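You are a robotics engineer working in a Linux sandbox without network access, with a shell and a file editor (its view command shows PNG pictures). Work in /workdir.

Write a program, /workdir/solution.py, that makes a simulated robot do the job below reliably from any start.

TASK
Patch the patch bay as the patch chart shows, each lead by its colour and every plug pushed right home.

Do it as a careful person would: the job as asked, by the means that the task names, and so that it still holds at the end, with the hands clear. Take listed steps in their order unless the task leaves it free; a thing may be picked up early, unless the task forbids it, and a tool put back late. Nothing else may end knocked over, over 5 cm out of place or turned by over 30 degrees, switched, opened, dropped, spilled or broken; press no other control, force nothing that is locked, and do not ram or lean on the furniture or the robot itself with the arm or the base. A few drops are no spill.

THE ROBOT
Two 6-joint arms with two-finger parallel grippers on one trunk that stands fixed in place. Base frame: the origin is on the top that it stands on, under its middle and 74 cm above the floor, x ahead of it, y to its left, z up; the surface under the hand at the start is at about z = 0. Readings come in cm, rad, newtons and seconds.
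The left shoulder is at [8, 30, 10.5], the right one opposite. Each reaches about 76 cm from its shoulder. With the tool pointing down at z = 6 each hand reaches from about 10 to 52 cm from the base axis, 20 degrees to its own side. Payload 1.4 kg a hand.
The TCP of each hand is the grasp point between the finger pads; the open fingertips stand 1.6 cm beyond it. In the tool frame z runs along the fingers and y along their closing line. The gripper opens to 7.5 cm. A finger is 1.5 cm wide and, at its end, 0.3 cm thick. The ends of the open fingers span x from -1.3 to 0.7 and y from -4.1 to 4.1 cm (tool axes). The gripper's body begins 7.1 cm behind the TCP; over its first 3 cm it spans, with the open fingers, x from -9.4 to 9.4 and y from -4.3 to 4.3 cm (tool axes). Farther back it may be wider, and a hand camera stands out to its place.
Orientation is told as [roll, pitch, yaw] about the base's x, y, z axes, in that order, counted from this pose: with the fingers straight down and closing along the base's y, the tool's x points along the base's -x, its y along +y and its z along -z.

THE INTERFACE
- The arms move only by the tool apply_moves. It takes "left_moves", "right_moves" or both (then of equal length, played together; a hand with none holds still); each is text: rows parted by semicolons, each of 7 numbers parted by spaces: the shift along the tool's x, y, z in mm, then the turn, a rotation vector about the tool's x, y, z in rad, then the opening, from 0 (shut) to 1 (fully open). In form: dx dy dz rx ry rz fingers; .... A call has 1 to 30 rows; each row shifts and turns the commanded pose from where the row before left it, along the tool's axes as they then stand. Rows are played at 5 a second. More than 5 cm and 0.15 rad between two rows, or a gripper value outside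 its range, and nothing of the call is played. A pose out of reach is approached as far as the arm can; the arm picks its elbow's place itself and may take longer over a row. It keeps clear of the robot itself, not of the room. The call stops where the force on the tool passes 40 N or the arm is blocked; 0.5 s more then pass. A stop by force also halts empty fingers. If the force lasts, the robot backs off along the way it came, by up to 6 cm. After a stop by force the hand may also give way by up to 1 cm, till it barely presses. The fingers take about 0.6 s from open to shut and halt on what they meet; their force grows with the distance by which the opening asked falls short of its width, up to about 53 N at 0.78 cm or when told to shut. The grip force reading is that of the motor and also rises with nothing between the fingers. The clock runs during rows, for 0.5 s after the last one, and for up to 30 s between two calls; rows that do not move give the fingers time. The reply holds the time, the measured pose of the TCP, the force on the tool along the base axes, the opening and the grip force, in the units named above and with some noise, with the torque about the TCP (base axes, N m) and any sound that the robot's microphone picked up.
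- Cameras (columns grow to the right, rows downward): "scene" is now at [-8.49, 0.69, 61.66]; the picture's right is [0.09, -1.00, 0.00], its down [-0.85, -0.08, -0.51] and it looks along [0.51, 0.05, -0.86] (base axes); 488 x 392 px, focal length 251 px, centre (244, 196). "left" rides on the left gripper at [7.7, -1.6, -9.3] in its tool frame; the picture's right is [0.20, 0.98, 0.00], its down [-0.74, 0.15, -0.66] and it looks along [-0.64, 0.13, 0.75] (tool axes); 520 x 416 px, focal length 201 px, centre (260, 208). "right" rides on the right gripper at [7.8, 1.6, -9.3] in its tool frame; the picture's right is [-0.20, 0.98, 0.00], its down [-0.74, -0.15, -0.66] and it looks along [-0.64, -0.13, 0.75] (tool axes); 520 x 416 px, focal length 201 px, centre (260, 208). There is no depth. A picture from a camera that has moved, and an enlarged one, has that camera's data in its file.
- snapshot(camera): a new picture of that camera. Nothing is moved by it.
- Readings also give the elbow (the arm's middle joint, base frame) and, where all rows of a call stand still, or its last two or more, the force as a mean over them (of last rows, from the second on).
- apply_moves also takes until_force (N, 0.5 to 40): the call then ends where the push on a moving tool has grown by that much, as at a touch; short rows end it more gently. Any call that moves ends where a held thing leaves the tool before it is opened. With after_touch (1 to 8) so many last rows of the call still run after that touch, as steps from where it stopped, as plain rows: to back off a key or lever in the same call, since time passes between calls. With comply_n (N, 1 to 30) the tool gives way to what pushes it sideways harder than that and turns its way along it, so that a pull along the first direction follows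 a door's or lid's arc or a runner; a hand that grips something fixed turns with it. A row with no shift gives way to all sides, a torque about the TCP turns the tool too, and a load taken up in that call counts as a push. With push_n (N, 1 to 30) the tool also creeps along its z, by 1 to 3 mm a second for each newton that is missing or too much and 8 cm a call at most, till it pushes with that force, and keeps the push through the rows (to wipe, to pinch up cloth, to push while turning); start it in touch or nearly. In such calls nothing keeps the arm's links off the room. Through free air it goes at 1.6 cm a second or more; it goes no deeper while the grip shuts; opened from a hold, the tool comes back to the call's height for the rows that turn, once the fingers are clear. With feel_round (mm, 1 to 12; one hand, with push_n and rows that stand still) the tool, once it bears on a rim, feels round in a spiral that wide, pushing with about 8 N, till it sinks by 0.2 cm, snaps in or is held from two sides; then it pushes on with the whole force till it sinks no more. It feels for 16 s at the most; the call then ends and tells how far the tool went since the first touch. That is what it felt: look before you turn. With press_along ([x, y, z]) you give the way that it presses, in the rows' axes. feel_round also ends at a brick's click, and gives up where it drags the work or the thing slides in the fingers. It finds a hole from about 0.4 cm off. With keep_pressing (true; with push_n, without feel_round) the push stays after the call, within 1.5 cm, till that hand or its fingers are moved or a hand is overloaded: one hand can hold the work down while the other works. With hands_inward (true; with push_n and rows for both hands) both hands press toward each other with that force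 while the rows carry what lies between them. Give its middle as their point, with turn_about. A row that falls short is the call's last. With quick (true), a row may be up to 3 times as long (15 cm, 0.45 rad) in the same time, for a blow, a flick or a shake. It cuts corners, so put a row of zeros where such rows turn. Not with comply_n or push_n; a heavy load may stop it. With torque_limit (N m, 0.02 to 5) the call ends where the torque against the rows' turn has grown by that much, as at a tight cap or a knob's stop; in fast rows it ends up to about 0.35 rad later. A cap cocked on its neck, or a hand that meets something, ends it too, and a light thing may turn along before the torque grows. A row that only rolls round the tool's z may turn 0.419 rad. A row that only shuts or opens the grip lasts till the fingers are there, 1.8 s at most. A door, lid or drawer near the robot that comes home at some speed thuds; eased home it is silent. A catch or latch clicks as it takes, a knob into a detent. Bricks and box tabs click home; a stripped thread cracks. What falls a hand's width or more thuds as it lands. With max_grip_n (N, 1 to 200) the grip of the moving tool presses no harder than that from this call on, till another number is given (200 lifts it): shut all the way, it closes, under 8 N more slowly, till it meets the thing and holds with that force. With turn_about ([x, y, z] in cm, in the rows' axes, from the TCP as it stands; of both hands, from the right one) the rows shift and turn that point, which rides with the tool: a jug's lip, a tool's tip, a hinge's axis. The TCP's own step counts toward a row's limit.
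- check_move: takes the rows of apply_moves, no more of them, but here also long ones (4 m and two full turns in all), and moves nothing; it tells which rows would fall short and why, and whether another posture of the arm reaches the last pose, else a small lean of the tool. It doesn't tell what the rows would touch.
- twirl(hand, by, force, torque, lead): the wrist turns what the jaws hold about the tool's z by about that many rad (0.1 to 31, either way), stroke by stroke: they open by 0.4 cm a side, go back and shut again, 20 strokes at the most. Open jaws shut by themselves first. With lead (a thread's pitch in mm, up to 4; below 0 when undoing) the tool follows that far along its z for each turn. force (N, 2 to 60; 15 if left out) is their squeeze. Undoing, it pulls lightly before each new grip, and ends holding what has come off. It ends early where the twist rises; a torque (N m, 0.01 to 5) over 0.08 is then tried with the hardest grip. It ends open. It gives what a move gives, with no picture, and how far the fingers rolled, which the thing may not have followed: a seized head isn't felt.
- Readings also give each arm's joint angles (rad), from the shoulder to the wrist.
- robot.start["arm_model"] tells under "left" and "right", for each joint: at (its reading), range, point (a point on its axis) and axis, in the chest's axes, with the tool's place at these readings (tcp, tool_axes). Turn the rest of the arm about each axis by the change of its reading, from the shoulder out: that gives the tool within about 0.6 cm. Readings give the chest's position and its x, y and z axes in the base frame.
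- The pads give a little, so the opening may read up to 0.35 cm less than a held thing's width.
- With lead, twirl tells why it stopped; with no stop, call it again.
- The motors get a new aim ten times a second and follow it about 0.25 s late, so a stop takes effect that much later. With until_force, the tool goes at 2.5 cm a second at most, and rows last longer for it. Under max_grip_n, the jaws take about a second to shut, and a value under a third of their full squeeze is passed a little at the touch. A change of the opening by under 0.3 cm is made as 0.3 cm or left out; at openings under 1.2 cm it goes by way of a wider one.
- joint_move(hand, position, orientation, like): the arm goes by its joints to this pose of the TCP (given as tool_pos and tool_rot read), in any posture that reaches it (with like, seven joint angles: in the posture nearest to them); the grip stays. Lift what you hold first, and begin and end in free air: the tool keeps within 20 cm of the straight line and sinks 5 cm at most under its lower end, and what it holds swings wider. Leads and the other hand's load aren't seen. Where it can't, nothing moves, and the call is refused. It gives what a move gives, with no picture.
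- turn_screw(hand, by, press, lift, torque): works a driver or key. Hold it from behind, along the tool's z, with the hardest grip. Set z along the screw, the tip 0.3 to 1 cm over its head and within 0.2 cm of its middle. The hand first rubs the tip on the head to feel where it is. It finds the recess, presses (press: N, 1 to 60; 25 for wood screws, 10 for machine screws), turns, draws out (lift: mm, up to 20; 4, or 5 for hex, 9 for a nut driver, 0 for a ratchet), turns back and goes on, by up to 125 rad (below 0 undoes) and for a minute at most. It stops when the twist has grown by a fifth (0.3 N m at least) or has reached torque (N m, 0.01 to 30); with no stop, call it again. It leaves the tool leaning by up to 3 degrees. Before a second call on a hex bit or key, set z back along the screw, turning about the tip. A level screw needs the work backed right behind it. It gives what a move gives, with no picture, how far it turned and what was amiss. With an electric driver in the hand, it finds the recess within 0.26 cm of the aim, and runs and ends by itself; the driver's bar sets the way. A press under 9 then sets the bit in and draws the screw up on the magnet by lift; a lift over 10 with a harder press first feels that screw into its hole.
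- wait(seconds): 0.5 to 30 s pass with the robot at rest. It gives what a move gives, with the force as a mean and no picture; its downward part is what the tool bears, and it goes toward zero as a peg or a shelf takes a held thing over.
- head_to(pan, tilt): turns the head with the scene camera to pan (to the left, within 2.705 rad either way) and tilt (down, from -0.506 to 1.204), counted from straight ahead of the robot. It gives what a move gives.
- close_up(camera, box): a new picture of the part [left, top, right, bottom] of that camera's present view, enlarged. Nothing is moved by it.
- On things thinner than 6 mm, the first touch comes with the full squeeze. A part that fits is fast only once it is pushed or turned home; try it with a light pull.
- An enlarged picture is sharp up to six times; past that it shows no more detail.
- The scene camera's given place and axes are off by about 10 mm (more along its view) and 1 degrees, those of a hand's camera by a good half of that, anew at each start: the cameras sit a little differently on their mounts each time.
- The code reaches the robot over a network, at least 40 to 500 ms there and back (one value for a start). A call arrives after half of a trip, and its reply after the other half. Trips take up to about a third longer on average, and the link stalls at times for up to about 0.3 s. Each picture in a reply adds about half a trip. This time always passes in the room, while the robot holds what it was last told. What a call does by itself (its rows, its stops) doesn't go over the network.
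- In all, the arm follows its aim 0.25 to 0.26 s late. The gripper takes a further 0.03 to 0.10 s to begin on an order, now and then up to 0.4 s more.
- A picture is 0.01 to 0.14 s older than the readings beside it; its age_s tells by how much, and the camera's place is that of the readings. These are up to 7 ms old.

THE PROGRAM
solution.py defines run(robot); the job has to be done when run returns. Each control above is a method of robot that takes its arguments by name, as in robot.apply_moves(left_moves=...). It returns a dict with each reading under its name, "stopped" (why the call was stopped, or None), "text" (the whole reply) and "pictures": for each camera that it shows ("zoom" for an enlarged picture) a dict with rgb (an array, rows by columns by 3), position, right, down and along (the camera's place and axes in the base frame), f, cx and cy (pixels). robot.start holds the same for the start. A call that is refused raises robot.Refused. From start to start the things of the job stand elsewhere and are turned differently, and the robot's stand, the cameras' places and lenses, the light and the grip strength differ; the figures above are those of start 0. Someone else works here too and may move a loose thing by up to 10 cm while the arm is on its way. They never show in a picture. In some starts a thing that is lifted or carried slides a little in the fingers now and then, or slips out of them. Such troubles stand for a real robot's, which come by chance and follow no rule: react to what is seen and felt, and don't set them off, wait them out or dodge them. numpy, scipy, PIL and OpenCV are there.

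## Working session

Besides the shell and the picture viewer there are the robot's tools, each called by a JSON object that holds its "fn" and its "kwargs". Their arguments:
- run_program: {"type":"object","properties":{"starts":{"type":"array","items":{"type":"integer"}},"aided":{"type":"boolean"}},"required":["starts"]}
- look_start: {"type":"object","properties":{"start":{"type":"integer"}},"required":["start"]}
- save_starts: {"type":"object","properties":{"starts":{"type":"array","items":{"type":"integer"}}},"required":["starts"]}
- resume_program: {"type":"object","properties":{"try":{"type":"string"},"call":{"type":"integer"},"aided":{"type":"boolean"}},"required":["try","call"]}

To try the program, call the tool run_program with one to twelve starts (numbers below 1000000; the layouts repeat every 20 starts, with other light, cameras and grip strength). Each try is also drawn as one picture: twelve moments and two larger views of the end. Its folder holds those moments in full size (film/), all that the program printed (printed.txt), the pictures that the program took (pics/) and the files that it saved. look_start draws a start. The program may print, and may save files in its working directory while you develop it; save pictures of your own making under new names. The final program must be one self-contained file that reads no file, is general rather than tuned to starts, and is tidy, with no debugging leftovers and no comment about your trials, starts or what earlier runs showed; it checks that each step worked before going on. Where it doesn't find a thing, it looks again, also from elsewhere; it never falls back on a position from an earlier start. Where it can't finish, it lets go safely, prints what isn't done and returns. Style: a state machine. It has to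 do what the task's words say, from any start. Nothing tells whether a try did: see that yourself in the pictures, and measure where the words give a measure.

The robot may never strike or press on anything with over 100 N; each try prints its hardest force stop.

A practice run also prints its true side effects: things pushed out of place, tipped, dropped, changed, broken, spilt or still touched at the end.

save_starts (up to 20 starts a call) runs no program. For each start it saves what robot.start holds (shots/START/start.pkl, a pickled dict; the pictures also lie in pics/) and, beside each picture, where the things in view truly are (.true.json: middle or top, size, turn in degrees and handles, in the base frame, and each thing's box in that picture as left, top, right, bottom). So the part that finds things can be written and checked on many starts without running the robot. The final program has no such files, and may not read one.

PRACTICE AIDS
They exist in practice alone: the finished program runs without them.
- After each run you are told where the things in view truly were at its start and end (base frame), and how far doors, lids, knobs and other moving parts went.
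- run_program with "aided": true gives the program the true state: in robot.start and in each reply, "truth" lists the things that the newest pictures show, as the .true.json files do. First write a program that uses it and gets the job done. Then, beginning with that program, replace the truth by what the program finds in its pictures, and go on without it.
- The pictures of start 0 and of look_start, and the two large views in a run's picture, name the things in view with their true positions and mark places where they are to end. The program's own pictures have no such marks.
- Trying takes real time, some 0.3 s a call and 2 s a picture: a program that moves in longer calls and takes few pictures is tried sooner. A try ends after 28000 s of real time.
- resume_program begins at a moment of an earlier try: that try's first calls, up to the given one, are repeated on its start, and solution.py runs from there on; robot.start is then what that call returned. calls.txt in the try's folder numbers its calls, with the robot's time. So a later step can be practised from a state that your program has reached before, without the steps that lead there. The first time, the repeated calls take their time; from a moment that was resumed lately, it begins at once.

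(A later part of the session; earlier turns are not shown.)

```bash
cd /workdir; sed -n 1,360p src/k_job.py
```

```text
# ---------------------------------------------------------------- the job

PUSHES = (14, 18, 22, 24)              # newtons, one for each round of rocking
LOOKOUTS = ((40, 25, -75), (20, 14, -10), (26, 30, 0))      # x, y and bearing from which the left hand looks round
PIN_WIDTH, BARREL_WIDTH = (0.3, 0.8), (1.0, 1.55)           # what the fingers read when they hold these
TRIES = 14                             # setbacks that one lead may cost
STRIKES = 5                            # setbacks in a row before the hands lay their plugs down


class State(enum.Enum):
    SET_UP = enum.auto()
    SURVEY = enum.auto()
    SEARCH = enum.auto()
    APPROACH = enum.auto()
    PICK = enum.auto()
    FREE = enum.auto()
    SHIFT = enum.auto()
    OFFER = enum.auto()
    TAKE = enum.auto()
    DRAW = enum.auto()
    AIM = enum.auto()
    ENTER = enum.auto()
    PRESS = enum.auto()
    REGRIP = enum.auto()
    PULL = enum.auto()
    RELEASE = enum.auto()
    REVISIT = enum.auto()
    RECOVER = enum.auto()
    DONE = enum.auto()


class Patcher:
    """The state machine. Each state is a method that returns the next one."""

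    def __init__(self, robot):
        self.link = Link(robot)
        self.arms = {arm.side: arm for arm in (Arm(self.link, 'left'), Arm(self.link, 'right'))}
        self.giver, self.taker = self.arms.values()
        self.room = Room(self.arms)
        self.head = self.chart = self.print_ = None
        self.setbacks = Counter()      # by colour
        self.strikes = 0
        self.sides = {}                # the side from which a lead was last picked up, by colour
        self.catches = {}              # where a lead is caught under the bay, by colour
        self.fumbles = Counter()       # tries at the loose plug of a lead that is half patched, by colour
        self.proud = {}                # jacks whose plug isn't known to be home, and how often it was revisited
        self.pinched = set()           # jacks where something has kept a plug from going home
        # The lead in hand: its colour, the plug to pick and how, and where its other plug lies.
        self.colour = self.plug = self.by_pin = self.grasp = self.bias = self.end = self.draws = None
        # The plug being plugged in: its jack, the hand's bearing, and how deep it is in at least.
        self.jack = self.held = self.target = self.yaw = self.least = self.regripped = None

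    def run(self):
        state = State.SET_UP
        while state is not State.DONE:
            note('=====', state.name, self.colour, self.jack, self.link.readings['clock'])  #DBG
            try:
                state = getattr(self, state.name.lower())()
            except (Setback, self.link.robot.Refused) as trouble:
                print(f'{state.name}: {trouble}')
                note('SETBACK', state.name, trouble)  #DBG
                self.setbacks[self.colour] += 1
                self.strikes += 1
                self.room.vary(self.setbacks[self.colour])
                state = State.RECOVER
        self.report()

    def report(self):
        if self.chart is None:
            print('Not done: the bay and its chart were not made out, so nothing is patched.')
            return
        left = [f'{colour} in {("back", "front")[row]} jack {column + 1}'
                for colour in self.chart for row, column in self.open_jacks(colour)]
        left += [f'the plug in {("back", "front")[row]} jack {column + 1} pushed home' for row, column in self.proud]
        print('Not done: ' + ', '.join(left) if left else 'All leads are patched.')

    # -- what is known

    def open_jacks(self, colour):
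        return [jack for jack in enumerate(self.chart[colour]) if jack not in self.room.seated]

    def plugged_jack(self, colour):
        return next((jack for jack, other in self.room.seated.items() if other == colour), None)

    def tether(self, arm):
        """The rear of the present lead's other plug, if that is plugged in or in the other hand."""
        other, jack = self.arms[-arm.side], self.plugged_jack(self.colour)
        if other.load is not None:
            return rear(placed(other.load, other.pose))
        return None if jack is None else self.room.mouth(jack) + 2 * BARREL_HALF * UP

    def leash(self, arm):
        """The point that holds the present lead, and how far from it the hand may lay its plug."""
        if self.colour in self.catches:
            return self.catches[self.colour], flat_distance(self.catches[self.colour], arm.pose.p) - 1
        return (arm.pose.p, np.inf) if self.tether(arm) is None else (self.tether(arm), TETHER - 4)

    def pickers(self, colour):
        """The sides that may pick a lead up: those whose other hand reaches its jacks well."""
        merits = {side: min(plugging_way(self.room, self.arms[-side], jack)[0] for jack in self.open_jacks(colour))
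                  for side in self.arms}
        return [side for side in merits if merits[side] > max(merits.values()) - 2.5]

    def depth(self):
        """How deep the pin is in its jack, by the last look."""
        return max(self.target.depth(self.held.plug), self.least)

    def onward(self):
        """The state that follows from what the hands hold."""
        if self.taker.load is None:
            return State.SURVEY if self.giver.load is None else State.OFFER
        unheld = self.giver.load is None and self.plugged_jack(self.colour) is None
        return State.DRAW if unheld and self.setbacks[self.colour] < TRIES - 3 else State.AIM

    def check_grip(self, arm, width):
        if not width[0] < arm.gap < width[1]:
            arm.load = None
            raise Setback(f"the {arm.hand} hand hasn't got the {self.colour} plug: its fingers are {arm.gap} cm apart")

    # -- moving about

    def is_parked(self, arm):
        return np.linalg.norm(arm.pose.p - parked(arm.side).p) < 3

    def travel(self, arm, goal, then=()):
        """Takes a hand to a pose by the best way that the robot allows."""
        first = steps(arm.pose, ready(arm.side), 3.0, 0.13) if self.is_parked(arm) else []
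        ways = routes(self.room, arm, first[-1] if first else arm.pose, goal)
        best = next(ways)
        way = next((way for way in itertools.chain([best], ways) if arm.reaches(first + way)), best)
        arm.follow([*first, *way, *then])

    def carry(self, goal):
        """Takes the taker to a pose at the bay. The giver comes along if it holds the lead's other plug."""
        if self.giver.load is None:
            self.travel(self.taker, goal)
            return
        self.check_grip(self.giver, PIN_WIDTH)
        wait = waiting_pose(self.room, self.giver, [goal, self.target.pose(self.held.plug, self.yaw, -2.0)])
        note('wait', wait.p, wait.R[:, 2])  #DBG
        self.link.follow(in_step({arm: next(routes(self.room, arm, arm.pose, pose, alone=True))
                                  for arm, pose in ((self.giver, wait), (self.taker, goal))}))

    def park(self, arm):
        if not self.is_parked(arm):
            self.travel(arm, ready(arm.side), steps(ready(arm.side), parked(arm.side), 3.0, 0.13))

    def back_off(self, arm, shift):
        arm.glide(eased(arm.side, shifted(arm.pose, shift)), 2.0)

    def lay_down(self, arm):
        """Puts the hand's plug on the table where it can be picked up again."""
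        lay = resting_pose(self.room, arm.side, arm.pose, arm.load, self.pickers(self.colour), *self.leash(arm))
        if lay is None:
            raise Setback('there is no free place for the plug')
        self.travel(arm, shifted(lay, 2.5 * UP))
        arm.glide(lay, 1.0)
        arm.grip(BARREL_GAP)
        arm.load = None
        self.back_off(arm, 4 * UP)

    # -- finding out what to do next

    def set_up(self):
        """Clears the view, then reads the bay and the chart."""
        for arm in self.arms.values():
            self.park(arm)
            for lean in (-0.3, -0.3, None):
                if calibrate(arm) or lean is None:
                    break
                arm.glide(Pose(arm.pose.p, arm.pose.R @ turn([0, -lean, 0])))
        self.head = Head(self.link, HEAD_TILT - 0.08 * self.setbacks[None])
        panel, view = self.head.find_bay(blank_print(), JACK_PATCHES)
        self.print_ = top_view(view, view.grey, panel, PRINT_HALF, PRINT_SCALE)[0]
        self.room.bay = self.head.set_level(panel)
        self.room.edges = [table_edge(self.head.lens, side) for side in (1, -1)]
        self.chart, self.room.board = self.head.read_chart()
        print('Chart (back jack, front jack):', {colour: (a + 1, b + 1) for colour, (a, b) in self.chart.items()})
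        note('edges', self.room.edges, 'board', self.room.board.p, self.room.board.R[:, 0])  #DBG
        return State.SURVEY

    def survey(self):
        """Checks the bay, finds the loose plugs and chooses the next one."""
        self.colour, self.strikes = None, 0
        for arm in self.arms.values():
            self.park(arm)
        self.check_bay()
        wanted = [colour for colour in self.chart if self.open_jacks(colour) and self.setbacks[colour] < TRIES]
        for self.jack, visits in self.proud.items():
            if visits < (1 if wanted else 4):
                self.colour = self.room.seated[self.jack]
                self.set_giver(-max(self.arms, key=lambda side: plugging_way(self.room, self.arms[side], self.jack)[0]))
                return State.REVISIT
        if not wanted:
            return State.DONE
        self.room.vary(0)
        self.find_loose()
        self.find_catches()
        begun = [colour for colour in wanted if self.plugged_jack(colour) is not None]
        if self.choose(begun or wanted):
            return State.APPROACH
        self.colour = min(begun or wanted, key=lambda colour: self.setbacks[colour])
        if not begun:
            return State.SEARCH
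        # The loose plug is out of reach or sight: its lead is unplugged to draw it into the open.
        self.jack, self.fumbles[self.colour] = self.plugged_jack(self.colour), 0
        self.proud.pop(self.jack, None)
        self.set_giver(self.sides[self.colour])
        self.setbacks[self.colour] += 1
        return State.REVISIT

    def set_giver(self, side):
        self.giver, self.taker, self.draws = self.arms[side], self.arms[-side], 0

    def check_bay(self):
        """Finds the bay again, and takes a jack that shows empty off the list of those done."""
        panel, view = self.head.find_bay(self.print_, JACK_PATCHES + LABEL_PATCHES, self.room.bay)
        self.room.bay = level_pose(panel)
        mark(view, 'bay', panel=panel, whole=True)  #DBG
        for jack in list(self.room.seated):
            patch = (*JACKS[jack][:2], 1.0, 1.0)
            worths = match_patches(view, self.print_, [patch], panel, 0.25)[2]
            if worths.max(initial=0) > 0.85:
                print(f'The {self.room.seated.pop(jack)} plug has come out of its jack.')
                note('NOTE came out', jack)  #DBG
                self.proud.pop(jack, None)

    def find_loose(self):
        """Lists the plugs that the head sees lying about."""
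        views = [self.head.look(np.array([[x, y * side, 0] for x in (8, 50) for y in (-4, 50)])) for side in (1, -1)]
        self.room.loose = []
        for colour in filter(self.open_jacks, self.chart):
            plugs = best_apart([plug for view in views for plug in lying_plugs(view, self.room, colour)])
            self.room.loose += [(colour, plug) for plug in plugs if self.may_be(colour, plug)][:len(self.open_jacks(colour))]
        for view in views: mark(view, 'survey', [p for _, p in self.room.loose], whole=True)  #DBG
        note('loose', [(c[0], p.centre.round(1).tolist(), round(bearing(p.axis)), round(p.score, 2)) for c, p in self.room.loose])  #DBG

    def may_be(self, colour, plug):
        """Whether a plug that seems to lie there can be the loose one of its lead."""
        if colour == self.colour and self.taker.load is not None:
            return flat_distance(plug.centre, self.taker.pose.p) < CABLE
        jack = self.plugged_jack(colour)
        return jack is None or flat_distance(plug.centre, self.room.mouth(jack)) < CABLE

    def find_catches(self):
        """Notes which of the leads that lie as they were found run under the bay."""
        for colour in set(self.chart) - set(self.sides):
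            found = [self.room.catch(plug) for other, plug in self.room.loose if other == colour]
            place, length = max(found, key=lambda catch: catch[1], default=(None, 0))
            self.catches.pop(colour, None)
            if length > 0:
                self.catches[colour] = place
        note('catches', self.catches)  #DBG

    def choose(self, wanted):
        """Settles on a loose plug and a hand for it: caught leads first, then near ones."""
        choices = []
        for colour in wanted:
            caught, begun, pickers = colour in self.catches, self.plugged_jack(colour) is not None, self.pickers(colour)
            plugs = [plug for other, plug in self.room.loose if other == colour and self.fumbles[colour] < 2]
            self.room.vary(self.setbacks[colour])
            for k, (plug, by_pin) in enumerate(itertools.product(plugs, {begun, not caught})):
                grasp = best_grasp(self.room, plug, pickers if by_pin else self.arms, by_pin)
                if grasp is None:
                    continue
                end = next((other.centre for other in plugs if other is not plug), plug.centre)
                cost = grasp.cost + 0.7 * self.setbacks[colour] + 12 * max(0.6 - plug.score, 0) + 4 * self.room.whims[-1 - k]
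                if caught:
                    cost += 0.3 * flat_distance(plug.centre, self.catches[colour]) - 12
                else:
                    # The lead's bend turns with the plug, and its other end should not come round toward the bay.
                    swings_back = grasp.side * (end - plug.centre) @ np.cross(plug.axis, UP) > 0
                    cost += 5 * (not by_pin) + 2 * swings_back - 3 * (colour in self.sides) + 0.08 * abs(plug.centre + end)[1]
                choices.append((cost, colour, plug, by_pin, grasp.side))
        if choices:
            _, self.colour, self.plug, self.by_pin, side = min(choices, key=lambda choice: choice[0])
            self.set_giver(side)
            self.room.vary(self.setbacks[self.colour])
            self.fumbles[self.colour] += self.plugged_jack(self.colour) is not None
        return bool(choices)

    def search(self):
        """Looks for a plug with the hands' cameras, which also see behind the bay and under the leads."""
        for arm in self.arms.values():
            for x, y, yaw in LOOKOUTS:
                self.travel(arm, eased(arm.side, Pose(np.array([x, y * arm.side, 15.0]), tool_axes(yaw * arm.side, 0))))
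                view = arm.look().placed(arm.pose)
                self.room.loose = [(colour, plug) for colour, plug in self.room.loose if colour != self.colour]
                self.room.loose += [(self.colour, plug) for plug in lying_plugs(view, self.room, self.colour)[:2]]
                mark(view, 'search', [p for _, p in self.room.loose])  #DBG
                if self.choose([self.colour]):
                    self.park(self.taker)
                    return State.APPROACH
            self.park(arm)
        raise Setback(f'no {self.colour} plug is in view and within reach')

    # -- picking up

    def plan_grasp(self):
        """The grasp in the hand's own readings, which are off from the room by `bias`."""
        plug = self.plug._replace(centre=self.plug.centre - self.bias)
        for self.by_pin in (True, False) if self.by_pin and self.tether(self.giver) is None else (self.by_pin,):
            self.grasp = best_grasp(self.room, plug, [self.giver.side], self.by_pin, 0.0)
            if self.grasp is not None:
                note('grasp', self.by_pin, round(self.grasp.cost, 1), self.giver.hand, self.grasp.pose.p, self.grasp.pose.R[:, 2], self.grasp.gap, 'bias', self.bias)  #DBG
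                return shifted(self.grasp.pose, self.bias)
        raise Setback(f'the {self.colour} plug lies where the {self.giver.hand} hand cannot take it')

    def adopt_plug(self, seen):
        """Takes the hand's sight of the chosen plug for the last one; a small difference is put down to the readings."""
        bias = (self.bias + seen.centre - self.plug.centre) * [1, 1, 0]
        self.bias = bias if np.linalg.norm(bias) < 2.2 else np.zeros(3)
        self.room.loose = [(colour, plug) for colour, plug in self.room.loose if plug is not self.plug]
        self.plug = seen

    def approach(self):
        """Brings the hand over the plug, and follows the plug if it has been moved."""
        arm = self.giver
        arm.opening, self.bias = LOOKING_GAP / STROKE, np.zeros(3)
        for _ in range(3):
            pose = self.plan_grasp()
            hovers = [eased(arm.side, shifted(pose, pose.R @ [x, 0, z])) for x, z in ((-3.5, -7), (0, -7), (2, -7), (0, -11))]
            self.travel(arm, max(hovers, key=lambda hover: min(self.room.clearance(arm.side, hover, LOOKING_GAP), 1.5)))
            view, expected = arm.look().placed(arm.pose), self.plug
            found = [plug for plug in lying_plugs(view, self.room, self.colour, expected.centre, 13) if self.may_be(self.colour, plug)]
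            mark(view, 'hover', found, whole=True, colour=self.colour, guess=expected)  #DBG
            note('hover', [((p.centre - expected.centre).round(1).tolist(), round(bearing(p.axis)), round(p.score, 2)) for p in found])  #DBG
            if not any(flat_distance(plug.centre, expected.centre) < 3 for plug in found):
                found += filter(None, [sight_lying(arm, self.colour, expected)])
            if not found:
                break
            seen = max(found, key=lambda plug: plug.score - 0.1 * min(flat_distance(plug.centre, expected.centre), 4))
            stayed = flat_distance(seen.centre, expected.centre) < 3 and abs(seen.axis @ expected.axis) > 0.85
            self.adopt_plug(seen._replace(axis=np.sign(seen.axis @ expected.axis) * seen.axis) if stayed else seen)
            if stayed:
                return State.PICK
        raise Setback(f"the {self.colour} plug isn't where it was seen")

    def line_up(self):
        """Holds the hand just over the plug till a close look agrees with where it is; gives the grasp."""
        arm, pose = self.giver, self.plan_grasp()
        for _ in range(3):
            above = shifted(pose, -2.5 * pose.R[:, 2])
            if self.room.clearance(arm.side, shifted(above, -self.bias), LOOKING_GAP) < 0:
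                arm.opening = self.grasp.gap / STROKE
            if np.linalg.norm(rotvec(arm.pose.R.T @ pose.R)) > 0.6:
                self.travel(arm, eased(arm.side, shifted(above, 2 * UP)))
            arm.glide(above, 2.0)
            seen = sight_lying(arm, self.colour, self.plug)
            if seen is None:
                raise Setback(f"the {self.colour} plug isn't under the hand")
            self.adopt_plug(seen)
            pose = self.plan_grasp()
            if np.linalg.norm(pose.p - 2.5 * pose.R[:, 2] - arm.pose.p) < 1.8 and np.linalg.norm(rotvec(arm.pose.R.T @ pose.R)) < 0.3:
                break
        return pose

    def pinch(self, pose, inward):
        """Comes down to a grasp and shuts the fingers, `inward` cm farther from the plug's tip."""
        arm, ahead = self.giver, heading(bearing(self.plug.axis))
```

```bash
cd /workdir; sed -n 360,705p src/k_job.py
```

```text
        arm, ahead = self.giver, heading(bearing(self.plug.axis))
        arm.opening, goal = self.grasp.gap / STROKE, shifted(pose, -inward * ahead)
        near = shifted(goal, 1.8 * (UP if self.by_pin else -pose.R[:, 2]))
        arm.follow(steps(arm.pose, near, 0.6, 0.06) + steps(near, shifted(goal, -0.3 * UP), 0.6, 0.06), free=False)
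        arm.grip(0)
        for _ in range(2):
            if self.by_pin and PIN_WIDTH[1] <= arm.gap < BARREL_WIDTH[1]:
                # The fingers' slanted edges have met the barrel.
                arm.grip(self.grasp.gap)
                goal = shifted(goal, 0.55 * ahead)
                arm.follow([shifted(goal, 0.6 * UP), shifted(goal, 0.6 * UP), goal, shifted(goal, -0.3 * UP)], free=False)
                arm.grip(0)

    def pick(self):
        """Takes the plug by its pin, or by its barrel if it first has to be freed or laid elsewhere."""
        arm = self.giver
        for miss in range(2):
            if miss:
                arm.grip(LOOKING_GAP)
            pose = self.line_up()
            self.pinch(pose, self.by_pin * (0.5 * miss + 0.4 * (self.plug.axis[2] < -0.15)))
            if arm.gap > PIN_WIDTH[0]:
                break
        width = PIN_WIDTH if self.by_pin else BARREL_WIDTH
        self.check_grip(arm, width)
        arm.load, self.sides[self.colour] = within(self.plug, pose), arm.side
        self.back_off(arm, 2.2 * UP - 0.5 * pose.R[:, 2])
        self.check_grip(arm, width)
        if self.by_pin:
            self.strikes = 0
            return self.onward()
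        return State.FREE if self.colour in self.catches else State.SHIFT

    def free(self):
        """Draws the lead out from under the bay. It is free once it follows the hand without holding it back."""
        arm = self.giver
        path = way_out(self.room, arm.side, arm.pose, arm.load, self.catches[self.colour])
        arm.follow(path, free=False)
        held_back = np.linalg.norm(arm.pose.p - path[-1].p)
        note('free', self.catches[self.colour], path[0].p, path[-1].p, held_back)  #DBG
        arm.relax()
        self.check_grip(arm, BARREL_WIDTH)
        if held_back < 2 and np.linalg.norm(arm.pose.p - self.catches[self.colour]) > CABLE - 5:
            del self.catches[self.colour]
        return State.SHIFT

    def shift(self):
        """Lays the giver's plug where its pin can be taken."""
        self.lay_down(self.giver)
        self.setbacks[self.colour] += 0.5
        return State.SURVEY

    # -- handing over

    def offer(self):
        """Trails the lead to the front, from under any other, and stands its plug up between the hands."""
        arm, tether = self.giver, self.tether(self.giver)
        self.check_grip(arm, PIN_WIDTH)
        if not self.is_parked(self.taker):
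            self.travel(self.taker, ready(self.taker.side))
        way = meeting(self.room, arm.side, arm.load, tether)
        note('meeting', way.give.p, way.yaw)  #DBG
        x, y, z = arm.pose.p
        front = eased(arm.side, Pose(np.array([min(x, way.give.p[0]), np.clip(y, -20, 20), z]), arm.pose.R))
        if (tether is None and flat_distance(front.p, arm.pose.p) > 3 and leeway(joints_for(arm.side, front)) > 0.04
                and self.room.clearance(arm.side, front, arm.gap, arm.load) > 1):
            self.travel(arm, front)
        self.travel(arm, way.give)
        self.check_grip(arm, PIN_WIDTH)
        if np.linalg.norm(arm.pose.p - way.give.p) > 2 and tether is None:
            self.catches[self.colour] = self.room.catch(self.plug)[0]
            return State.SHIFT
        self.yaw, self.end = way.yaw, way.give.p * [1, 1, 0] + BARREL_RADIUS * UP
        return State.TAKE

    def close_in(self, plug, yaw):
        """Shuts the taker's fingers round the offered barrel. Gives the plug in its axes, or None after backing off."""
        taker, planned = self.taker, barrel_hold(plug, yaw)
        # Wide fingers pass a cable that leans aside, but would take in one that hangs down again.
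        taker.opening, gap = WIDE_GAP / STROKE, LOOKING_GAP if self.plugged_jack(self.colour) is None else WIDE_GAP - 1
        self.travel(taker, stand_off(planned, 5))
        for look, distance in enumerate((2.2, 0, 0, 0, 0)):
            plug = sight_offered(taker, self.colour, plug, 1.0 if look else 2.8)
            if plug is None:
                break
            taker.opening = gap / STROKE
            seen = within(plug, taker.pose)
            note('offer', *seen[:2])  #DBG
            if np.all(np.abs(seen.centre - HOLD) < np.array([0.35, 0.3, 0.3]) + 0.1 * max(look - 2, 0)):
                taker.grip(0)
                if BARREL_WIDTH[0] < taker.gap < BARREL_WIDTH[1]:
                    return seen._replace(centre=seen.centre * [1, 0, 1], axis=unit(seen.axis * [1, 0, 1]))
                note('NOTE gap', taker.gap)  #DBG
                taker.grip(gap)
                break
            x, _, z = within(plug, planned).axis
            hold = barrel_hold(plug, yaw, np.clip(np.degrees(np.arctan2(x, z)), HOLD_ANGLE - 5, HOLD_ANGLE + 6))
            taker.glide(stand_off(hold, distance), 1.0)
        taker.glide(stand_off(planned, 5), 1.5)
        return None

    def take(self):
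        """The taker takes the plug by its barrel, and the giver makes room."""
        giver, taker = self.giver, self.taker
        for swing in (0, -15, 15):
            self.check_grip(giver, PIN_WIDTH)
            seen = self.close_in(placed(giver.load, giver.pose), self.yaw + swing * giver.side)
            if seen is not None:
                break
        else:
            raise Setback(f"the {taker.hand} hand doesn't get round the {self.colour} plug")
        giver.grip(LETTING_GAP)
        giver.load, taker.load, self.strikes = None, seen, 0
        self.held = Held(taker, self.colour, seen)
        giver.glide(backed_off(giver.pose), 2.0)
        self.park(giver)
        self.held.measure()
        return self.onward()

    def draw(self):
        """Drags the lead's first plug along the table, so that the giver can pick its second one."""
        arm = self.taker
        self.check_grip(arm, BARREL_WIDTH)
        others = [plug for colour, plug in self.room.loose if colour != self.colour]
        self.draws += 1
        if self.end is None or self.draws % 3 == 0:
            for pose in hoisting_stops(arm):
                self.travel(arm, pose)
            self.end = arm.pose.p * [1, 1, 0] + BARREL_RADIUS * UP
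        unseen = flat_distance(self.end, arm.pose.p) < 3
        self.travel(arm, drawing_pose(self.room, arm, self.end, others, 8.0 if unseen else 5.0))
        self.end = trailed(self.end, arm.pose.p)
        note('draw', arm.pose.p, round(bearing(arm.pose.R[:, 2])), 'end', self.end)  #DBG
        self.find_loose()
        likely = Plug(self.end, heading(bearing(self.end - arm.pose.p)), 0.0)
        self.plug = max([plug for colour, plug in self.room.loose if colour == self.colour], default=likely,
                        key=lambda plug: plug.score - 0.02 * flat_distance(plug.centre, self.end))
        self.end, self.by_pin = self.plug.centre, True
        return State.APPROACH

    # -- plugging in

    def find_jack(self):
        """Finds the panel from a little way off, then takes the hand over the jack."""
        held, target, arm = self.held, self.target, self.taker
        for back in (7, 10, 4, 13):
            self.yaw = plugging_way(self.room, arm, self.jack, held.plug)[1]
            aside = -back * heading(self.yaw) @ target.panel.R.T
            self.carry(eased(arm.side, target.pose(held.plug, self.yaw, 4.5, aside)))
            if arm.load is not None:
                held.measure()
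                arm.load = held.plug
            expected = target.mouth
            if not target.search():
                continue
            self.room.bay = level_pose(target.panel)
            if flat_distance(target.mouth, expected) < 4:
                self.carry(target.pose(held.plug, self.yaw, 2.6))
                return
        raise Setback("the hand's camera doesn't find the panel")

    def aim(self):
        """Brings the plug's tip square over a jack: first the one on the taker's side, which twists the lead less."""
        self.jack = max(self.open_jacks(self.colour), key=lambda jack: self.taker.side * JACKS[jack][1])
        self.target = Target(self.taker, self.room, self.print_, self.jack)
        self.find_jack()
        self.held.measure()
        if not self.held.views:
            raise Setback(f"the {self.colour} plug isn't to be seen in the fingers")
        return State.ENTER

    def come_down(self):
        """Lowers the tip to just over the jack, setting it right on the way."""
        held, target, arm = self.held, self.target, self.taker
        for _ in range(5):
            if not target.look(held):
                self.find_jack()
                continue
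            off = target.offset(held.tip)
            if not held.views:
                arm.glide(target.pose(held.plug, self.yaw, 2.0), 1.0)
                held.measure()
            elif np.linalg.norm(off[:2]) < 0.22 and off[2] < 1.1:
                return
            arm.follow(steps(arm.pose, target.pose(held.plug, self.yaw, 1.4), 0.8, 0.05)
                       + [target.pose(held.plug, self.yaw, height) for height in (1.0, 0.7)])

    def enter(self):
        """Sets the tip into the jack's mouth. After a miss it aims the other way, or sweeps any cable off the jack."""
        held, target, arm = self.held, self.target, self.taker
        self.link.snapped, self.least, self.regripped, aside = False, 0.0, False, np.zeros(3)
        for attempt in range(6):
            self.come_down()
            way = [(0.45, 0.0), (0.3, 0.0)]
            if attempt % 3 == 2 or self.jack in self.pinched:
                side = 1.8 * heading(bearing(target.panel.R[:, 0]) + 45 + 90 * (attempt + int(self.setbacks[self.colour])))
                way = [(0.9, side), (0.3, side), *((0.1, k * side) for k in np.linspace(1, -1, 8)), (0.5, -0.4 * side), *way]
            way += [(height, 0.0) for height in (0, -0.3, -0.7, -1.1)]
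            arm.follow([target.pose(held.plug, self.yaw, height, aside + shift) for height, shift in way], free=False)
            target.look(held)
            if self.depth() > 0.5 and np.linalg.norm(target.offset(held.root)[:2]) < 0.8:
                self.room.seated[self.jack], self.proud[self.jack], arm.load = self.colour, 0, None
                return State.PRESS
            aside = (aside - 0.6 * target.offset(held.tip)) * [1, 1, 0] + 0.04 * attempt * heading(137 * attempt)
            aside *= 0.33 / max(np.linalg.norm(aside), 0.33)
            self.back_off(arm, 2.5 * UP)
            held.measure()
        raise Setback(f"the {self.colour} plug doesn't find its jack")

    def looks_home(self):
        return self.target.look(self.held) and self.held.seen and -0.07 < self.depth() - PIN_LENGTH < 0.15

    def press(self):
        """Rocks the plug about the jack's mouth under a growing push till it is home."""
        held, target, arm = self.held, self.target, self.taker
        tip = held.tip
        for push in PUSHES[:None if self.regripped else -1]:
            upright = target.pose(held.plug, self.yaw, -min(self.depth() + 1.2, PIN_LENGTH + 0.2))
            rocks = [np.radians(4) * heading(45 * k) for k in range(9)]
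            path = [Pose(target.mouth + turn(w) @ (upright.p - target.mouth), turn(w) @ upright.R)
                    for w in (np.zeros(3), *rocks, np.zeros(3))]
            arm.follow(path, free=False, push=-push * UP)
            home = self.looks_home()
            # The hand has sunk as far as the plug, but for what the plug may have slid in the fingers.
            self.least = max(self.least, -target.offset(tip)[2] - 0.9)
            note('press', push, 'snap' * self.link.snapped, round(self.least, 2), round(self.depth(), 2))  #DBG
            if self.link.snapped or home and push > 20:
                return State.RELEASE
            if push > PUSHES[0] and self.depth() < 1.4:
                return State.PULL
            if arm.gap < BARREL_WIDTH[0] or (held.tip - tip) @ held.plug.axis < -0.7:
                break
        return State.PULL if self.regripped else State.REGRIP

    def regrip(self):
        """Takes a new hold on the plug that stands in its jack, as it may have slid in the fingers."""
        held, target, arm = self.held, self.target, self.taker
        self.regripped = True
        arm.relax()
        arm.grip(LETTING_GAP)
        target.look(held)
        depth = np.clip(self.depth(), 0.8, PIN_LENGTH)
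        arm.glide(target.pose(HELD, self.yaw, 0.2 - depth), 0.6)
        arm.grip(0)
        if arm.gap < 0.2:
            self.unseat()
        self.check_grip(arm, BARREL_WIDTH)
        held.plug, held.views = within(Plug(target.mouth + (TIP - depth) * UP, -UP, 1.0), target.hand), []
        target.look(held)
        return State.PRESS if self.jack in self.proud else State.PULL

    def unseat(self):
        del self.room.seated[self.jack]
        self.proud.pop(self.jack, None)

    def pull(self):
        """Draws the plug out of its jack: it doesn't go home, or its lead has to be laid anew."""
        held, target, arm = self.held, self.target, self.taker
        stuck, out = self.jack in self.proud, target.pose(held.plug, self.yaw, 3.0)
        arm.relax()
        arm.follow(steps(arm.pose, out, 0.7, 0.05), free=False)
        arm.relax()
        self.proud.setdefault(self.jack, 0)
        self.check_grip(arm, BARREL_WIDTH)
        if arm.pose.p[2] < out.p[2] - 2.5:
            raise Setback(f"the {self.colour} plug doesn't come out")
        self.unseat()
        arm.load, self.end = held.plug, None
        if stuck:
            self.pinched.add(self.jack)
            raise Setback(f"the {self.colour} plug doesn't go home")
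        return self.onward()

    def release(self):
        """Lets go of the plug and makes sure that it stands home."""
        arm = self.taker
        arm.relax()
        arm.grip(LETTING_GAP)
        if not self.link.snapped and not self.looks_home():
            if self.regripped:
                raise Setback(f"the {self.colour} plug doesn't stay home")
            return State.REGRIP
        note('released', round(self.depth(), 2))  #DBG
        del self.proud[self.jack]
        self.strikes = 0
        self.back_off(arm, arm.pose.R @ [0, 0, -3.0] + 4 * UP)
        return self.onward()

    def revisit(self):
        """Comes down with open fingers round a plug that stands in its jack."""
        arm = self.taker
        arm.opening, self.link.snapped, self.least = LETTING_GAP / STROKE, False, PIN_LENGTH
        if self.jack in self.proud:
            self.proud[self.jack] += 1
            self.least = 1.5
        self.held, self.target = Held(arm, self.colour, HELD), Target(arm, self.room, self.print_, self.jack)
        self.find_jack()
        if not self.target.look():
            raise Setback("the hand's camera has lost the panel")
        arm.glide(self.target.pose(HELD, self.yaw, -2.0), 0.8)
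        return State.REGRIP

    # -- after a setback

    def recover(self):
        """Goes on with the plugs that are still held. After too many setbacks they are laid on the table."""
        go_on = self.strikes < STRIKES and self.setbacks[self.colour] < TRIES
        widths = {self.giver: PIN_WIDTH, self.taker: BARREL_WIDTH}
        for arm in sorted(widths, key=lambda arm: arm.load is not None):
            self.attempt(arm.relax)
            if arm.load is not None and arm.gap > PIN_WIDTH[0]:
                if self.room.from_bay(placed(arm.load, arm.pose).centre) < TIP + 1:
                    self.attempt(self.back_off, arm, 4.5 * UP)
                if go_on and widths[arm][0] < arm.gap < widths[arm][1]:
                    continue
                self.attempt(self.lay_down, arm)
            arm.load = None
            self.retire(arm)
        if self.setbacks[None] >= STRIKES:
            return State.DONE
        return State.SET_UP if self.chart is None else self.onward()

    def retire(self, arm):
        """Opens a hand and parks it, in whatever way works."""
        if self.is_parked(arm):
            return
        self.attempt(arm.grip, LETTING_GAP)
        outward = heading(bearing(arm.pose.p - SHOULDER * [1, arm.side, 1]))
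        if not self.attempt(self.back_off, arm, arm.pose.R @ [0.5, 0, -5.0]):
            self.attempt(self.back_off, arm, 5 * outward + 2 * UP)
        if not self.attempt(self.park, arm):
            self.attempt(arm.swing_to, parked(arm.side))

    def attempt(self, action, *arguments):
        """Tells whether an action worked."""
        try:
            action(*arguments)
        except (Setback, self.link.robot.Refused) as trouble:
            print(f'RECOVER: {trouble}')
            note('NOTE recover', action.__name__, str(trouble)[:50])  #DBG
            return False
        return True


def run(robot):
    Patcher(robot).run()
```

```bash
cd /workdir; cat src/f_arm.py; cat src/x_debug.py; cat t.py
```

```text
# ---------------------------------------------------------------- the arms

FINGERS_DOWN = np.diag([-1.0, 1.0, -1.0])
SHOULDER, SHOULDER_OFFSET = np.array([6.0, 30.0, 10.5]), 2.0
UPPER_ARM, FOREARM, FOREARM_BEND = 26.4, np.hypot(24.5, 6.0), np.arctan2(6.0, 24.5)
WRIST, WRIST_MOTOR = 7.4, 6.8
TCP_FROM_WRIST = np.array([4.395, 0.0, 16.63])
LOWEST = np.array([-2.583, -1.536, 0.035, -1.536, 0.035, -2.059])
HIGHEST = np.array([3.019, 2.059, 3.054, 1.536, 3.107, 2.059])
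SLACK = np.array([4.5, 13, 10, 8, 8, 8]) / 1000        # how far friction keeps a joint behind its aim, rad
STIFFNESS = np.array([80, 80, 80, 10, 10, 10])         # N m / rad
STROKE, FINGER_END = 7.5, 1.6


class Setback(Exception):
    """A step didn't work."""


def tool_axes(yaw, pitch):
    """Fingers that point along a bearing, `pitch` degrees up from straight down."""
    return about_z(yaw) @ turn([0, -np.radians(pitch), 0]) @ FINGERS_DOWN


def shifted(pose, shift):
    return Pose(pose.p + shift, pose.R)


def placed(plug, pose):
    """A plug that is told in a pose's axes, in the base frame."""
    return Plug(pose.p + pose.R @ plug.centre, pose.R @ plug.axis, plug.score)


def within(plug, pose):
    return Plug((plug.centre - pose.p) @ pose.R, plug.axis @ pose.R, plug.score)


def between(a, b, share):
    return Pose(a.p + share * (b.p - a.p), a.R @ turn(share * rotvec(a.R.T @ b.R)))


def steps(a, b, length, angle):
    """Poses from a, which is left out, to b, no farther apart than given."""
    count = int(np.ceil(max(np.linalg.norm(b.p - a.p) / length, np.linalg.norm(rotvec(a.R.T @ b.R)) / angle, 1)))
    return [between(a, b, k / count) for k in range(1, count + 1)]


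def joints_for(side, pose):
    """Joint angles for a pose of the left (1) or right (-1) tool; those of the stretched arm if it is too far."""
    x, z = pose.R[:, 0], pose.R[:, 2]
    wrist = pose.p - pose.R @ TCP_FROM_WRIST - SHOULDER * [1, side, 1]
    azimuth = np.arctan2(wrist[1], wrist[0])
    out = np.array([np.cos(azimuth), np.sin(azimuth), 0])
    dip = np.arctan2(-z[2], z @ out)
    r, h = wrist @ out - SHOULDER_OFFSET - WRIST * np.cos(dip), wrist[2] + WRIST * np.sin(dip)
    span = np.hypot(r, h)
    rise = np.arctan2(h, r) + np.arccos(min((span ** 2 + UPPER_ARM ** 2 - FOREARM ** 2) / (2 * span * UPPER_ARM), 1))
    fore = FOREARM_BEND - np.arctan2(h - UPPER_ARM * np.sin(rise), r - UPPER_ARM * np.cos(rise))
    under = -np.sin(dip) * out - np.cos(dip) * UP
    roll = np.arctan2(-pose.R[:, 1] @ under, x @ under)
    swing = np.arcsin(np.clip(z[1] * out[0] - z[0] * out[1], -1, 1))
    return np.array([-side * azimuth, np.pi / 2 - rise, fore + rise, dip - fore, np.pi / 2 + side * swing, -side * roll])


def leeway(q):
    """How far the joints stay from their ends and the elbow from being stretched, in rad."""
    return min((q - LOWEST).min(), (HIGHEST - q).min(), q[2] - FOREARM_BEND - 0.3)


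def links(side, q):
    """The places of the elbow, the forearm's end, the wrist and its motor, and the tool's pose, at these joint angles."""
    out = np.array([np.cos(q[0]), -side * np.sin(q[0]), 0])

    def ray(rise):
        return np.cos(rise) * out + np.sin(rise) * UP

    fore = q[1] + q[2] - np.pi / 2
    dip, swing, roll = fore + q[3], side * (q[4] - np.pi / 2), -side * q[5]
    elbow = SHOULDER * [1, side, 1] + SHOULDER_OFFSET * out + UPPER_ARM * ray(np.pi / 2 - q[1])
    end = elbow + FOREARM * ray(FOREARM_BEND - fore)
    wrist = end + WRIST * ray(-dip)
    z = np.cos(swing) * ray(-dip) + np.sin(swing) * np.array([-out[1], out[0], 0])
    under = ray(-dip - np.pi / 2)
    x = np.cos(roll) * under + np.sin(roll) * np.cross(z, under)
    axes = np.column_stack([x, np.cross(z, x), z])
    return (elbow, end, wrist, wrist - WRIST_MOTOR * under), Pose(wrist + axes @ TCP_FROM_WRIST, axes)


def pose_at(side, q):
    return links(side, np.clip(q, LOWEST + 0.005, HIGHEST - 0.005))[1]


def eased(side, pose):
    """The pose, leaned toward or away from the shoulder as little as it takes to be within reach."""
    level = unit(np.cross(UP, pose.p - SHOULDER * [1, side, 1]))
    leaned = (Pose(pose.p, turn(np.radians(a) * level) @ pose.R) for a in sorted(range(-45, 46, 3), key=abs))
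    return next((other for other in leaned if leeway(joints_for(side, other)) > 0.04), pose)


class Link:
    """The robot, its latest readings and the moves of one arm or both."""

    def __init__(self, robot):
        self.robot, self.readings = robot, robot.start
        self.snapped = False   # whether a snap has been heard since this was last cleared

    def play(self, moves, free=True):
        """Sends each arm through its aims, one a row. Unless the way should be free, a stop by force just ends it."""
        moves = {arm: [aim for a, b in zip([arm.aim, *aims], aims) for aim in steps(a, b, 4.8, 0.145)]
                 for arm, aims in moves.items()}
        count = max(len(aims) for aims in moves.values())
        for first in range(0, count, 30):
            parts = {arm: (aims + aims[-1:] * count)[first:min(first + 30, count)] for arm, aims in moves.items()}
            self.readings = self.robot.apply_moves(**{arm.key: arm.rows(aims) for arm, aims in parts.items()})
            self.snapped |= 'snap' in self.readings['text']
            stop = self.readings['stopped'] or 'out of reach' * ('out of reach' in self.readings['text'])
            for arm, aims in parts.items():
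                arm.aim = aims[-1]
                note_move(arm, self.readings)  #DBG
                if stop:
                    arm.aim = arm.pose
            if 'force' in stop and not free:
                return
            if stop:
                raise Setback(f'a move was cut short: {stop}')

    def follow(self, ways, free=True, push=None):
        """Takes each arm's tool through its poses. `push` is a force for it to bear on what it meets."""
        self.play({arm: arm.aims(poses, push) for arm, poses in ways.items()}, free)
        for arm in ways if free else ():
            q = joints_for(arm.side, arm.pose)
            lag = np.clip(joints_for(arm.side, arm.aim) - q, -1.3 * SLACK, 1.3 * SLACK)
            arm.aim = links(arm.side, q + lag)[1]

    def picture(self, camera, box=None):
        if box is None:
            return self.robot.snapshot(camera=camera)['pictures'][camera]
        return self.robot.close_up(camera=camera, box=box)['pictures']['zoom']


def zoom_box(view, pixels, margin):
    """A box of the picture's shape that holds these pixels, or as many of them as the picture does."""
    low = np.clip(np.min(pixels, axis=0) - margin, 0, view.size)
    high = np.clip(np.max(pixels, axis=0) + margin, 0, view.size)
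    half = view.size / 2 * np.clip(np.max((high - low) / view.size), 1 / 6, 1)
    middle = np.clip((low + high) / 2, half, view.size - half)
    return [int(x) for x in (*(middle - half), *(middle + half))]


class Arm:
    """One arm with its camera. Aims lead the wanted poses by the joints' friction and give."""

    def __init__(self, link, hand):
        self.link, self.hand, self.key, self.side = link, hand, f'{hand}_moves', 1 if hand == 'left' else -1
        self.aim, self.opening = self.pose, 1.0
        self.load = None       # the plug in the fingers, in the tool's axes
        picture = link.readings['pictures'][hand]
        self.tone = white_balance(picture)
        self.lens = View(picture).within(self.pose)
        self.mount = np.zeros(3)

    @property
    def pose(self):
        position, angles = (self.link.readings[f'{self.hand}_tool_{key}'] for key in ('pos', 'rot'))
        return Pose(np.array(position), Rotation.from_euler('xyz', angles).as_matrix() @ FINGERS_DOWN)

    @property
    def gap(self):
        return self.link.readings[f'{self.hand}_finger_gap']

    def look(self, points=None, margin=0.0):
        """A view in the tool's axes; enlarged around these points of it, with a margin in cm, if any."""
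        box = None
        if points is not None:
            points = np.atleast_2d(points) - self.mount
            scale = self.lens.f / np.linalg.norm(points[0] - self.lens.eye)
            box = zoom_box(self.lens, self.lens.project(points), margin * scale)
        view = View(self.link.picture(self.hand, box), self.tone)
        view.eye, view.axes = self.lens.eye + self.mount, self.lens.axes
        return view

    def rows(self, aims):
        """The text that takes the commanded pose through these aims."""
        rows = ([*10 * (b.p - a.p) @ a.R, *rotvec(a.R.T @ b.R), self.opening] for a, b in zip([self.aim, *aims], aims))
        return ';'.join(' '.join(f'{x:.5f}' for x in row) for row in rows)

    def reaches(self, poses):
        """Whether the robot lets the tool go through these poses."""
        some = poses[::-1][::-(-len(poses) // 30)][::-1]
        return 'every row is in reach' in self.link.robot.check_move(**{self.key: self.rows(some)})['text']

    def aims(self, poses, push):
        """What to ask of the arm for the tool to go through these poses."""
        path = np.array([joints_for(self.side, pose) for pose in (self.pose, *poses)])
        aims = []
        for k in range(1, len(path)):
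            lead = SLACK * np.tanh((path[min(k + 2, len(path) - 1)] - path[max(k - 3, 0)]) / 0.002)
            if push is not None:
                lead = self.give(path[k], push)
            aims.append(pose_at(self.side, path[k] + lead))
        return aims + aims[-1:]

    def follow(self, poses, free=True, push=None):
        self.link.follow({self: poses}, free, push)

    def give(self, q, force):
        """How far each joint gives way under a force at the TCP."""
        here = links(self.side, q)[1].p
        levers = np.array([links(self.side, q + step)[1].p - here for step in 1e-5 * np.eye(6)]) / 1e-3
        return levers @ force / STIFFNESS

    def glide(self, pose, step=1.5, free=True):
        """A straight move at `step` cm a row."""
        self.follow(steps(self.pose, pose, step, 0.06 * step), free=free)

    def swing_to(self, pose):
        """Goes to a pose in any posture that reaches it."""
        angles = Rotation.from_matrix(pose.R @ FINGERS_DOWN).as_euler('xyz')
        self.link.readings = self.link.robot.joint_move(hand=self.hand, position=list(pose.p), orientation=list(angles))
        self.aim = self.pose

    def relax(self):
        """Takes off any push."""
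        self.link.play({self: steps(self.aim, self.pose, 2.0, 0.08)}, free=False)

    def grip(self, gap):
        self.opening = min(gap / STROKE, 1.0)
        self.link.play({self: [self.aim] * 2}, free=False)




import os, pickle
np.set_printoptions(precision=2, suppress=True, linewidth=250)
_LOG = None
_N = [0]
def _fmt(x):
    if isinstance(x, (float, np.floating)): return '%.2f' % x
    if isinstance(x, (tuple, list)): return '(' + ' '.join(_fmt(y) for y in x) + ')'
    return str(x)
def note(*a):
    global _LOG
    if _LOG is None: _LOG = open('log.txt', 'w')
    _LOG.write(' '.join(_fmt(x) for x in a) + '\n'); _LOG.flush()
def note_move(arm, r):
    ex = [l[:160] for l in r['text'].split('\n') if not l.startswith(('clock', 'left_', 'right_', 'chest', 'head', 'left joints', 'right joints'))]
    note('  mv', '%.1f' % r['clock'], arm.hand[0], arm.pose.p, 'lag', arm.aim.p - arm.pose.p, 'F', np.round(r[arm.hand + '_force']).astype(int), 'gap', arm.gap, *ex)
def mark(view, tag, plugs=(), panel=None, mouth=None, points=(), whole=False, **extra):
    im = np.clip(view.rgb[:, :, ::-1] * 1.35, 0, 255).astype(np.uint8).copy(); col = (255, 255, 0)
    ip = lambda p: tuple(int(np.clip(round(x * 16), -1e6, 1e6)) for x in p)
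    for p in plugs:
        for pr in (BARREL, PIN):
            c, _ = outline(view, pr, p.centre, p.axis); cv2.polylines(im, [np.round(c * 16).astype(np.int32)], True, col, 1, cv2.LINE_AA, 4)
    if panel is not None:
        for j in JACKS.reshape(-1, 3):
            c = view.project(panel.p + (j + 0.33 * heading(np.arange(0, 360, 30))) @ panel.R.T)
            cv2.polylines(im, [np.round(np.clip(c, -9999, 9999) * 16).astype(np.int32)], True, (255, 0, 255), 1, cv2.LINE_AA, 4)
    for p in points: cv2.circle(im, ip(p), 40, col, 1, cv2.LINE_AA, 4)
    _N[0] += 1
    plain = lambda x: [plain(y) for y in x] if isinstance(x, (list, tuple)) else x
    pickle.dump(dict(rgb=view.rgb.astype(np.uint8), position=view.eye, right=view.axes[0], down=view.axes[1], along=view.axes[2], f=view.f, cx=view.middle[0] + 0.5, cy=view.middle[1] + 0.5,
                     tone=log_colours(view.rgb[:9, :9])[2, 2] - view.logs[2, 2], plugs=plain(plugs), panel=plain(panel), **{k: plain(v) for k, v in extra.items()}), open('m%03d_%s.pkl' % (_N[0], tag), 'wb'))
    cv2.imwrite('m%03d_%s.jpg' % (_N[0], tag), im, [cv2.IMWRITE_JPEG_QUALITY, 88]); note('  pic', _N[0], tag)
print=lambda *a:None
_choose=Patcher.choose
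def _c(self,wanted):
    x=self.room.bay.p[0]; k=int(self.link.robot.start['left_tool_pos'][0]*100)%4
    note('pickcolour',k)
    return _choose(self,[['white','red','yellow','white'][k]]) or _choose(self,wanted)
Patcher.choose=_c
def truth(self,r):
    return [(t['name'][:3],t['centre'],t.get('yaw'),t.get('tilt')) for t in r.get('truth',[]) if t['name'].startswith(self.colour)]
def shots(self,tag,n=4):
    for k in range(n):
        r=self.link.robot.snapshot(camera='scene'); tr=r.get('truth'); tr=tr['things'] if isinstance(tr,dict) else tr
        note('T',tag,r.get('clock'),[(t['name'][-4:],t['centre'],t.get('yaw'),t.get('tilt')) for t in tr or [] if t['name'].startswith(self.colour)])
    mark(self.head.look(np.array([[x,y,z] for x,z in ((10,0),(26,30)) for y in (-22,22)])),tag+'H')
    mark(self.giver.look().placed(self.giver.pose),tag+'G'); mark(self.taker.look().placed(self.taker.pose),tag+'T')
def _draw(self):
    T,G=self.taker,self.giver; s=G.side
    shots(self,'take',1)
    self.travel(T,Pose(np.array([20,-4*s,34.]),tool_axes(70*s,50)))
    shots(self,'up',6)
    self.travel(G,Pose(np.array([22,9*s,12.]),tool_axes(-100*s,75)))
    shots(self,'G',2)
    self.travel(T,Pose(np.array([20,-4*s,36.]),tool_axes(70*s,85)))
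    shots(self,'p85',3)
    T.glide(Pose(T.pose.p,T.pose.R@turn([0,0,1.4*s])),2.0)
    shots(self,'roll',3)
    T.glide(Pose(T.pose.p,T.pose.R@turn([0,0,-2.8*s])),2.0)
    shots(self,'roll2',3)
    return State.DONE
Patcher.draw=_draw
_recover=Patcher.recover
Patcher.recover=lambda self: State.DONE if sum(self.setbacks.values())>=3 else _recover(self)
_take=Patcher.take
```

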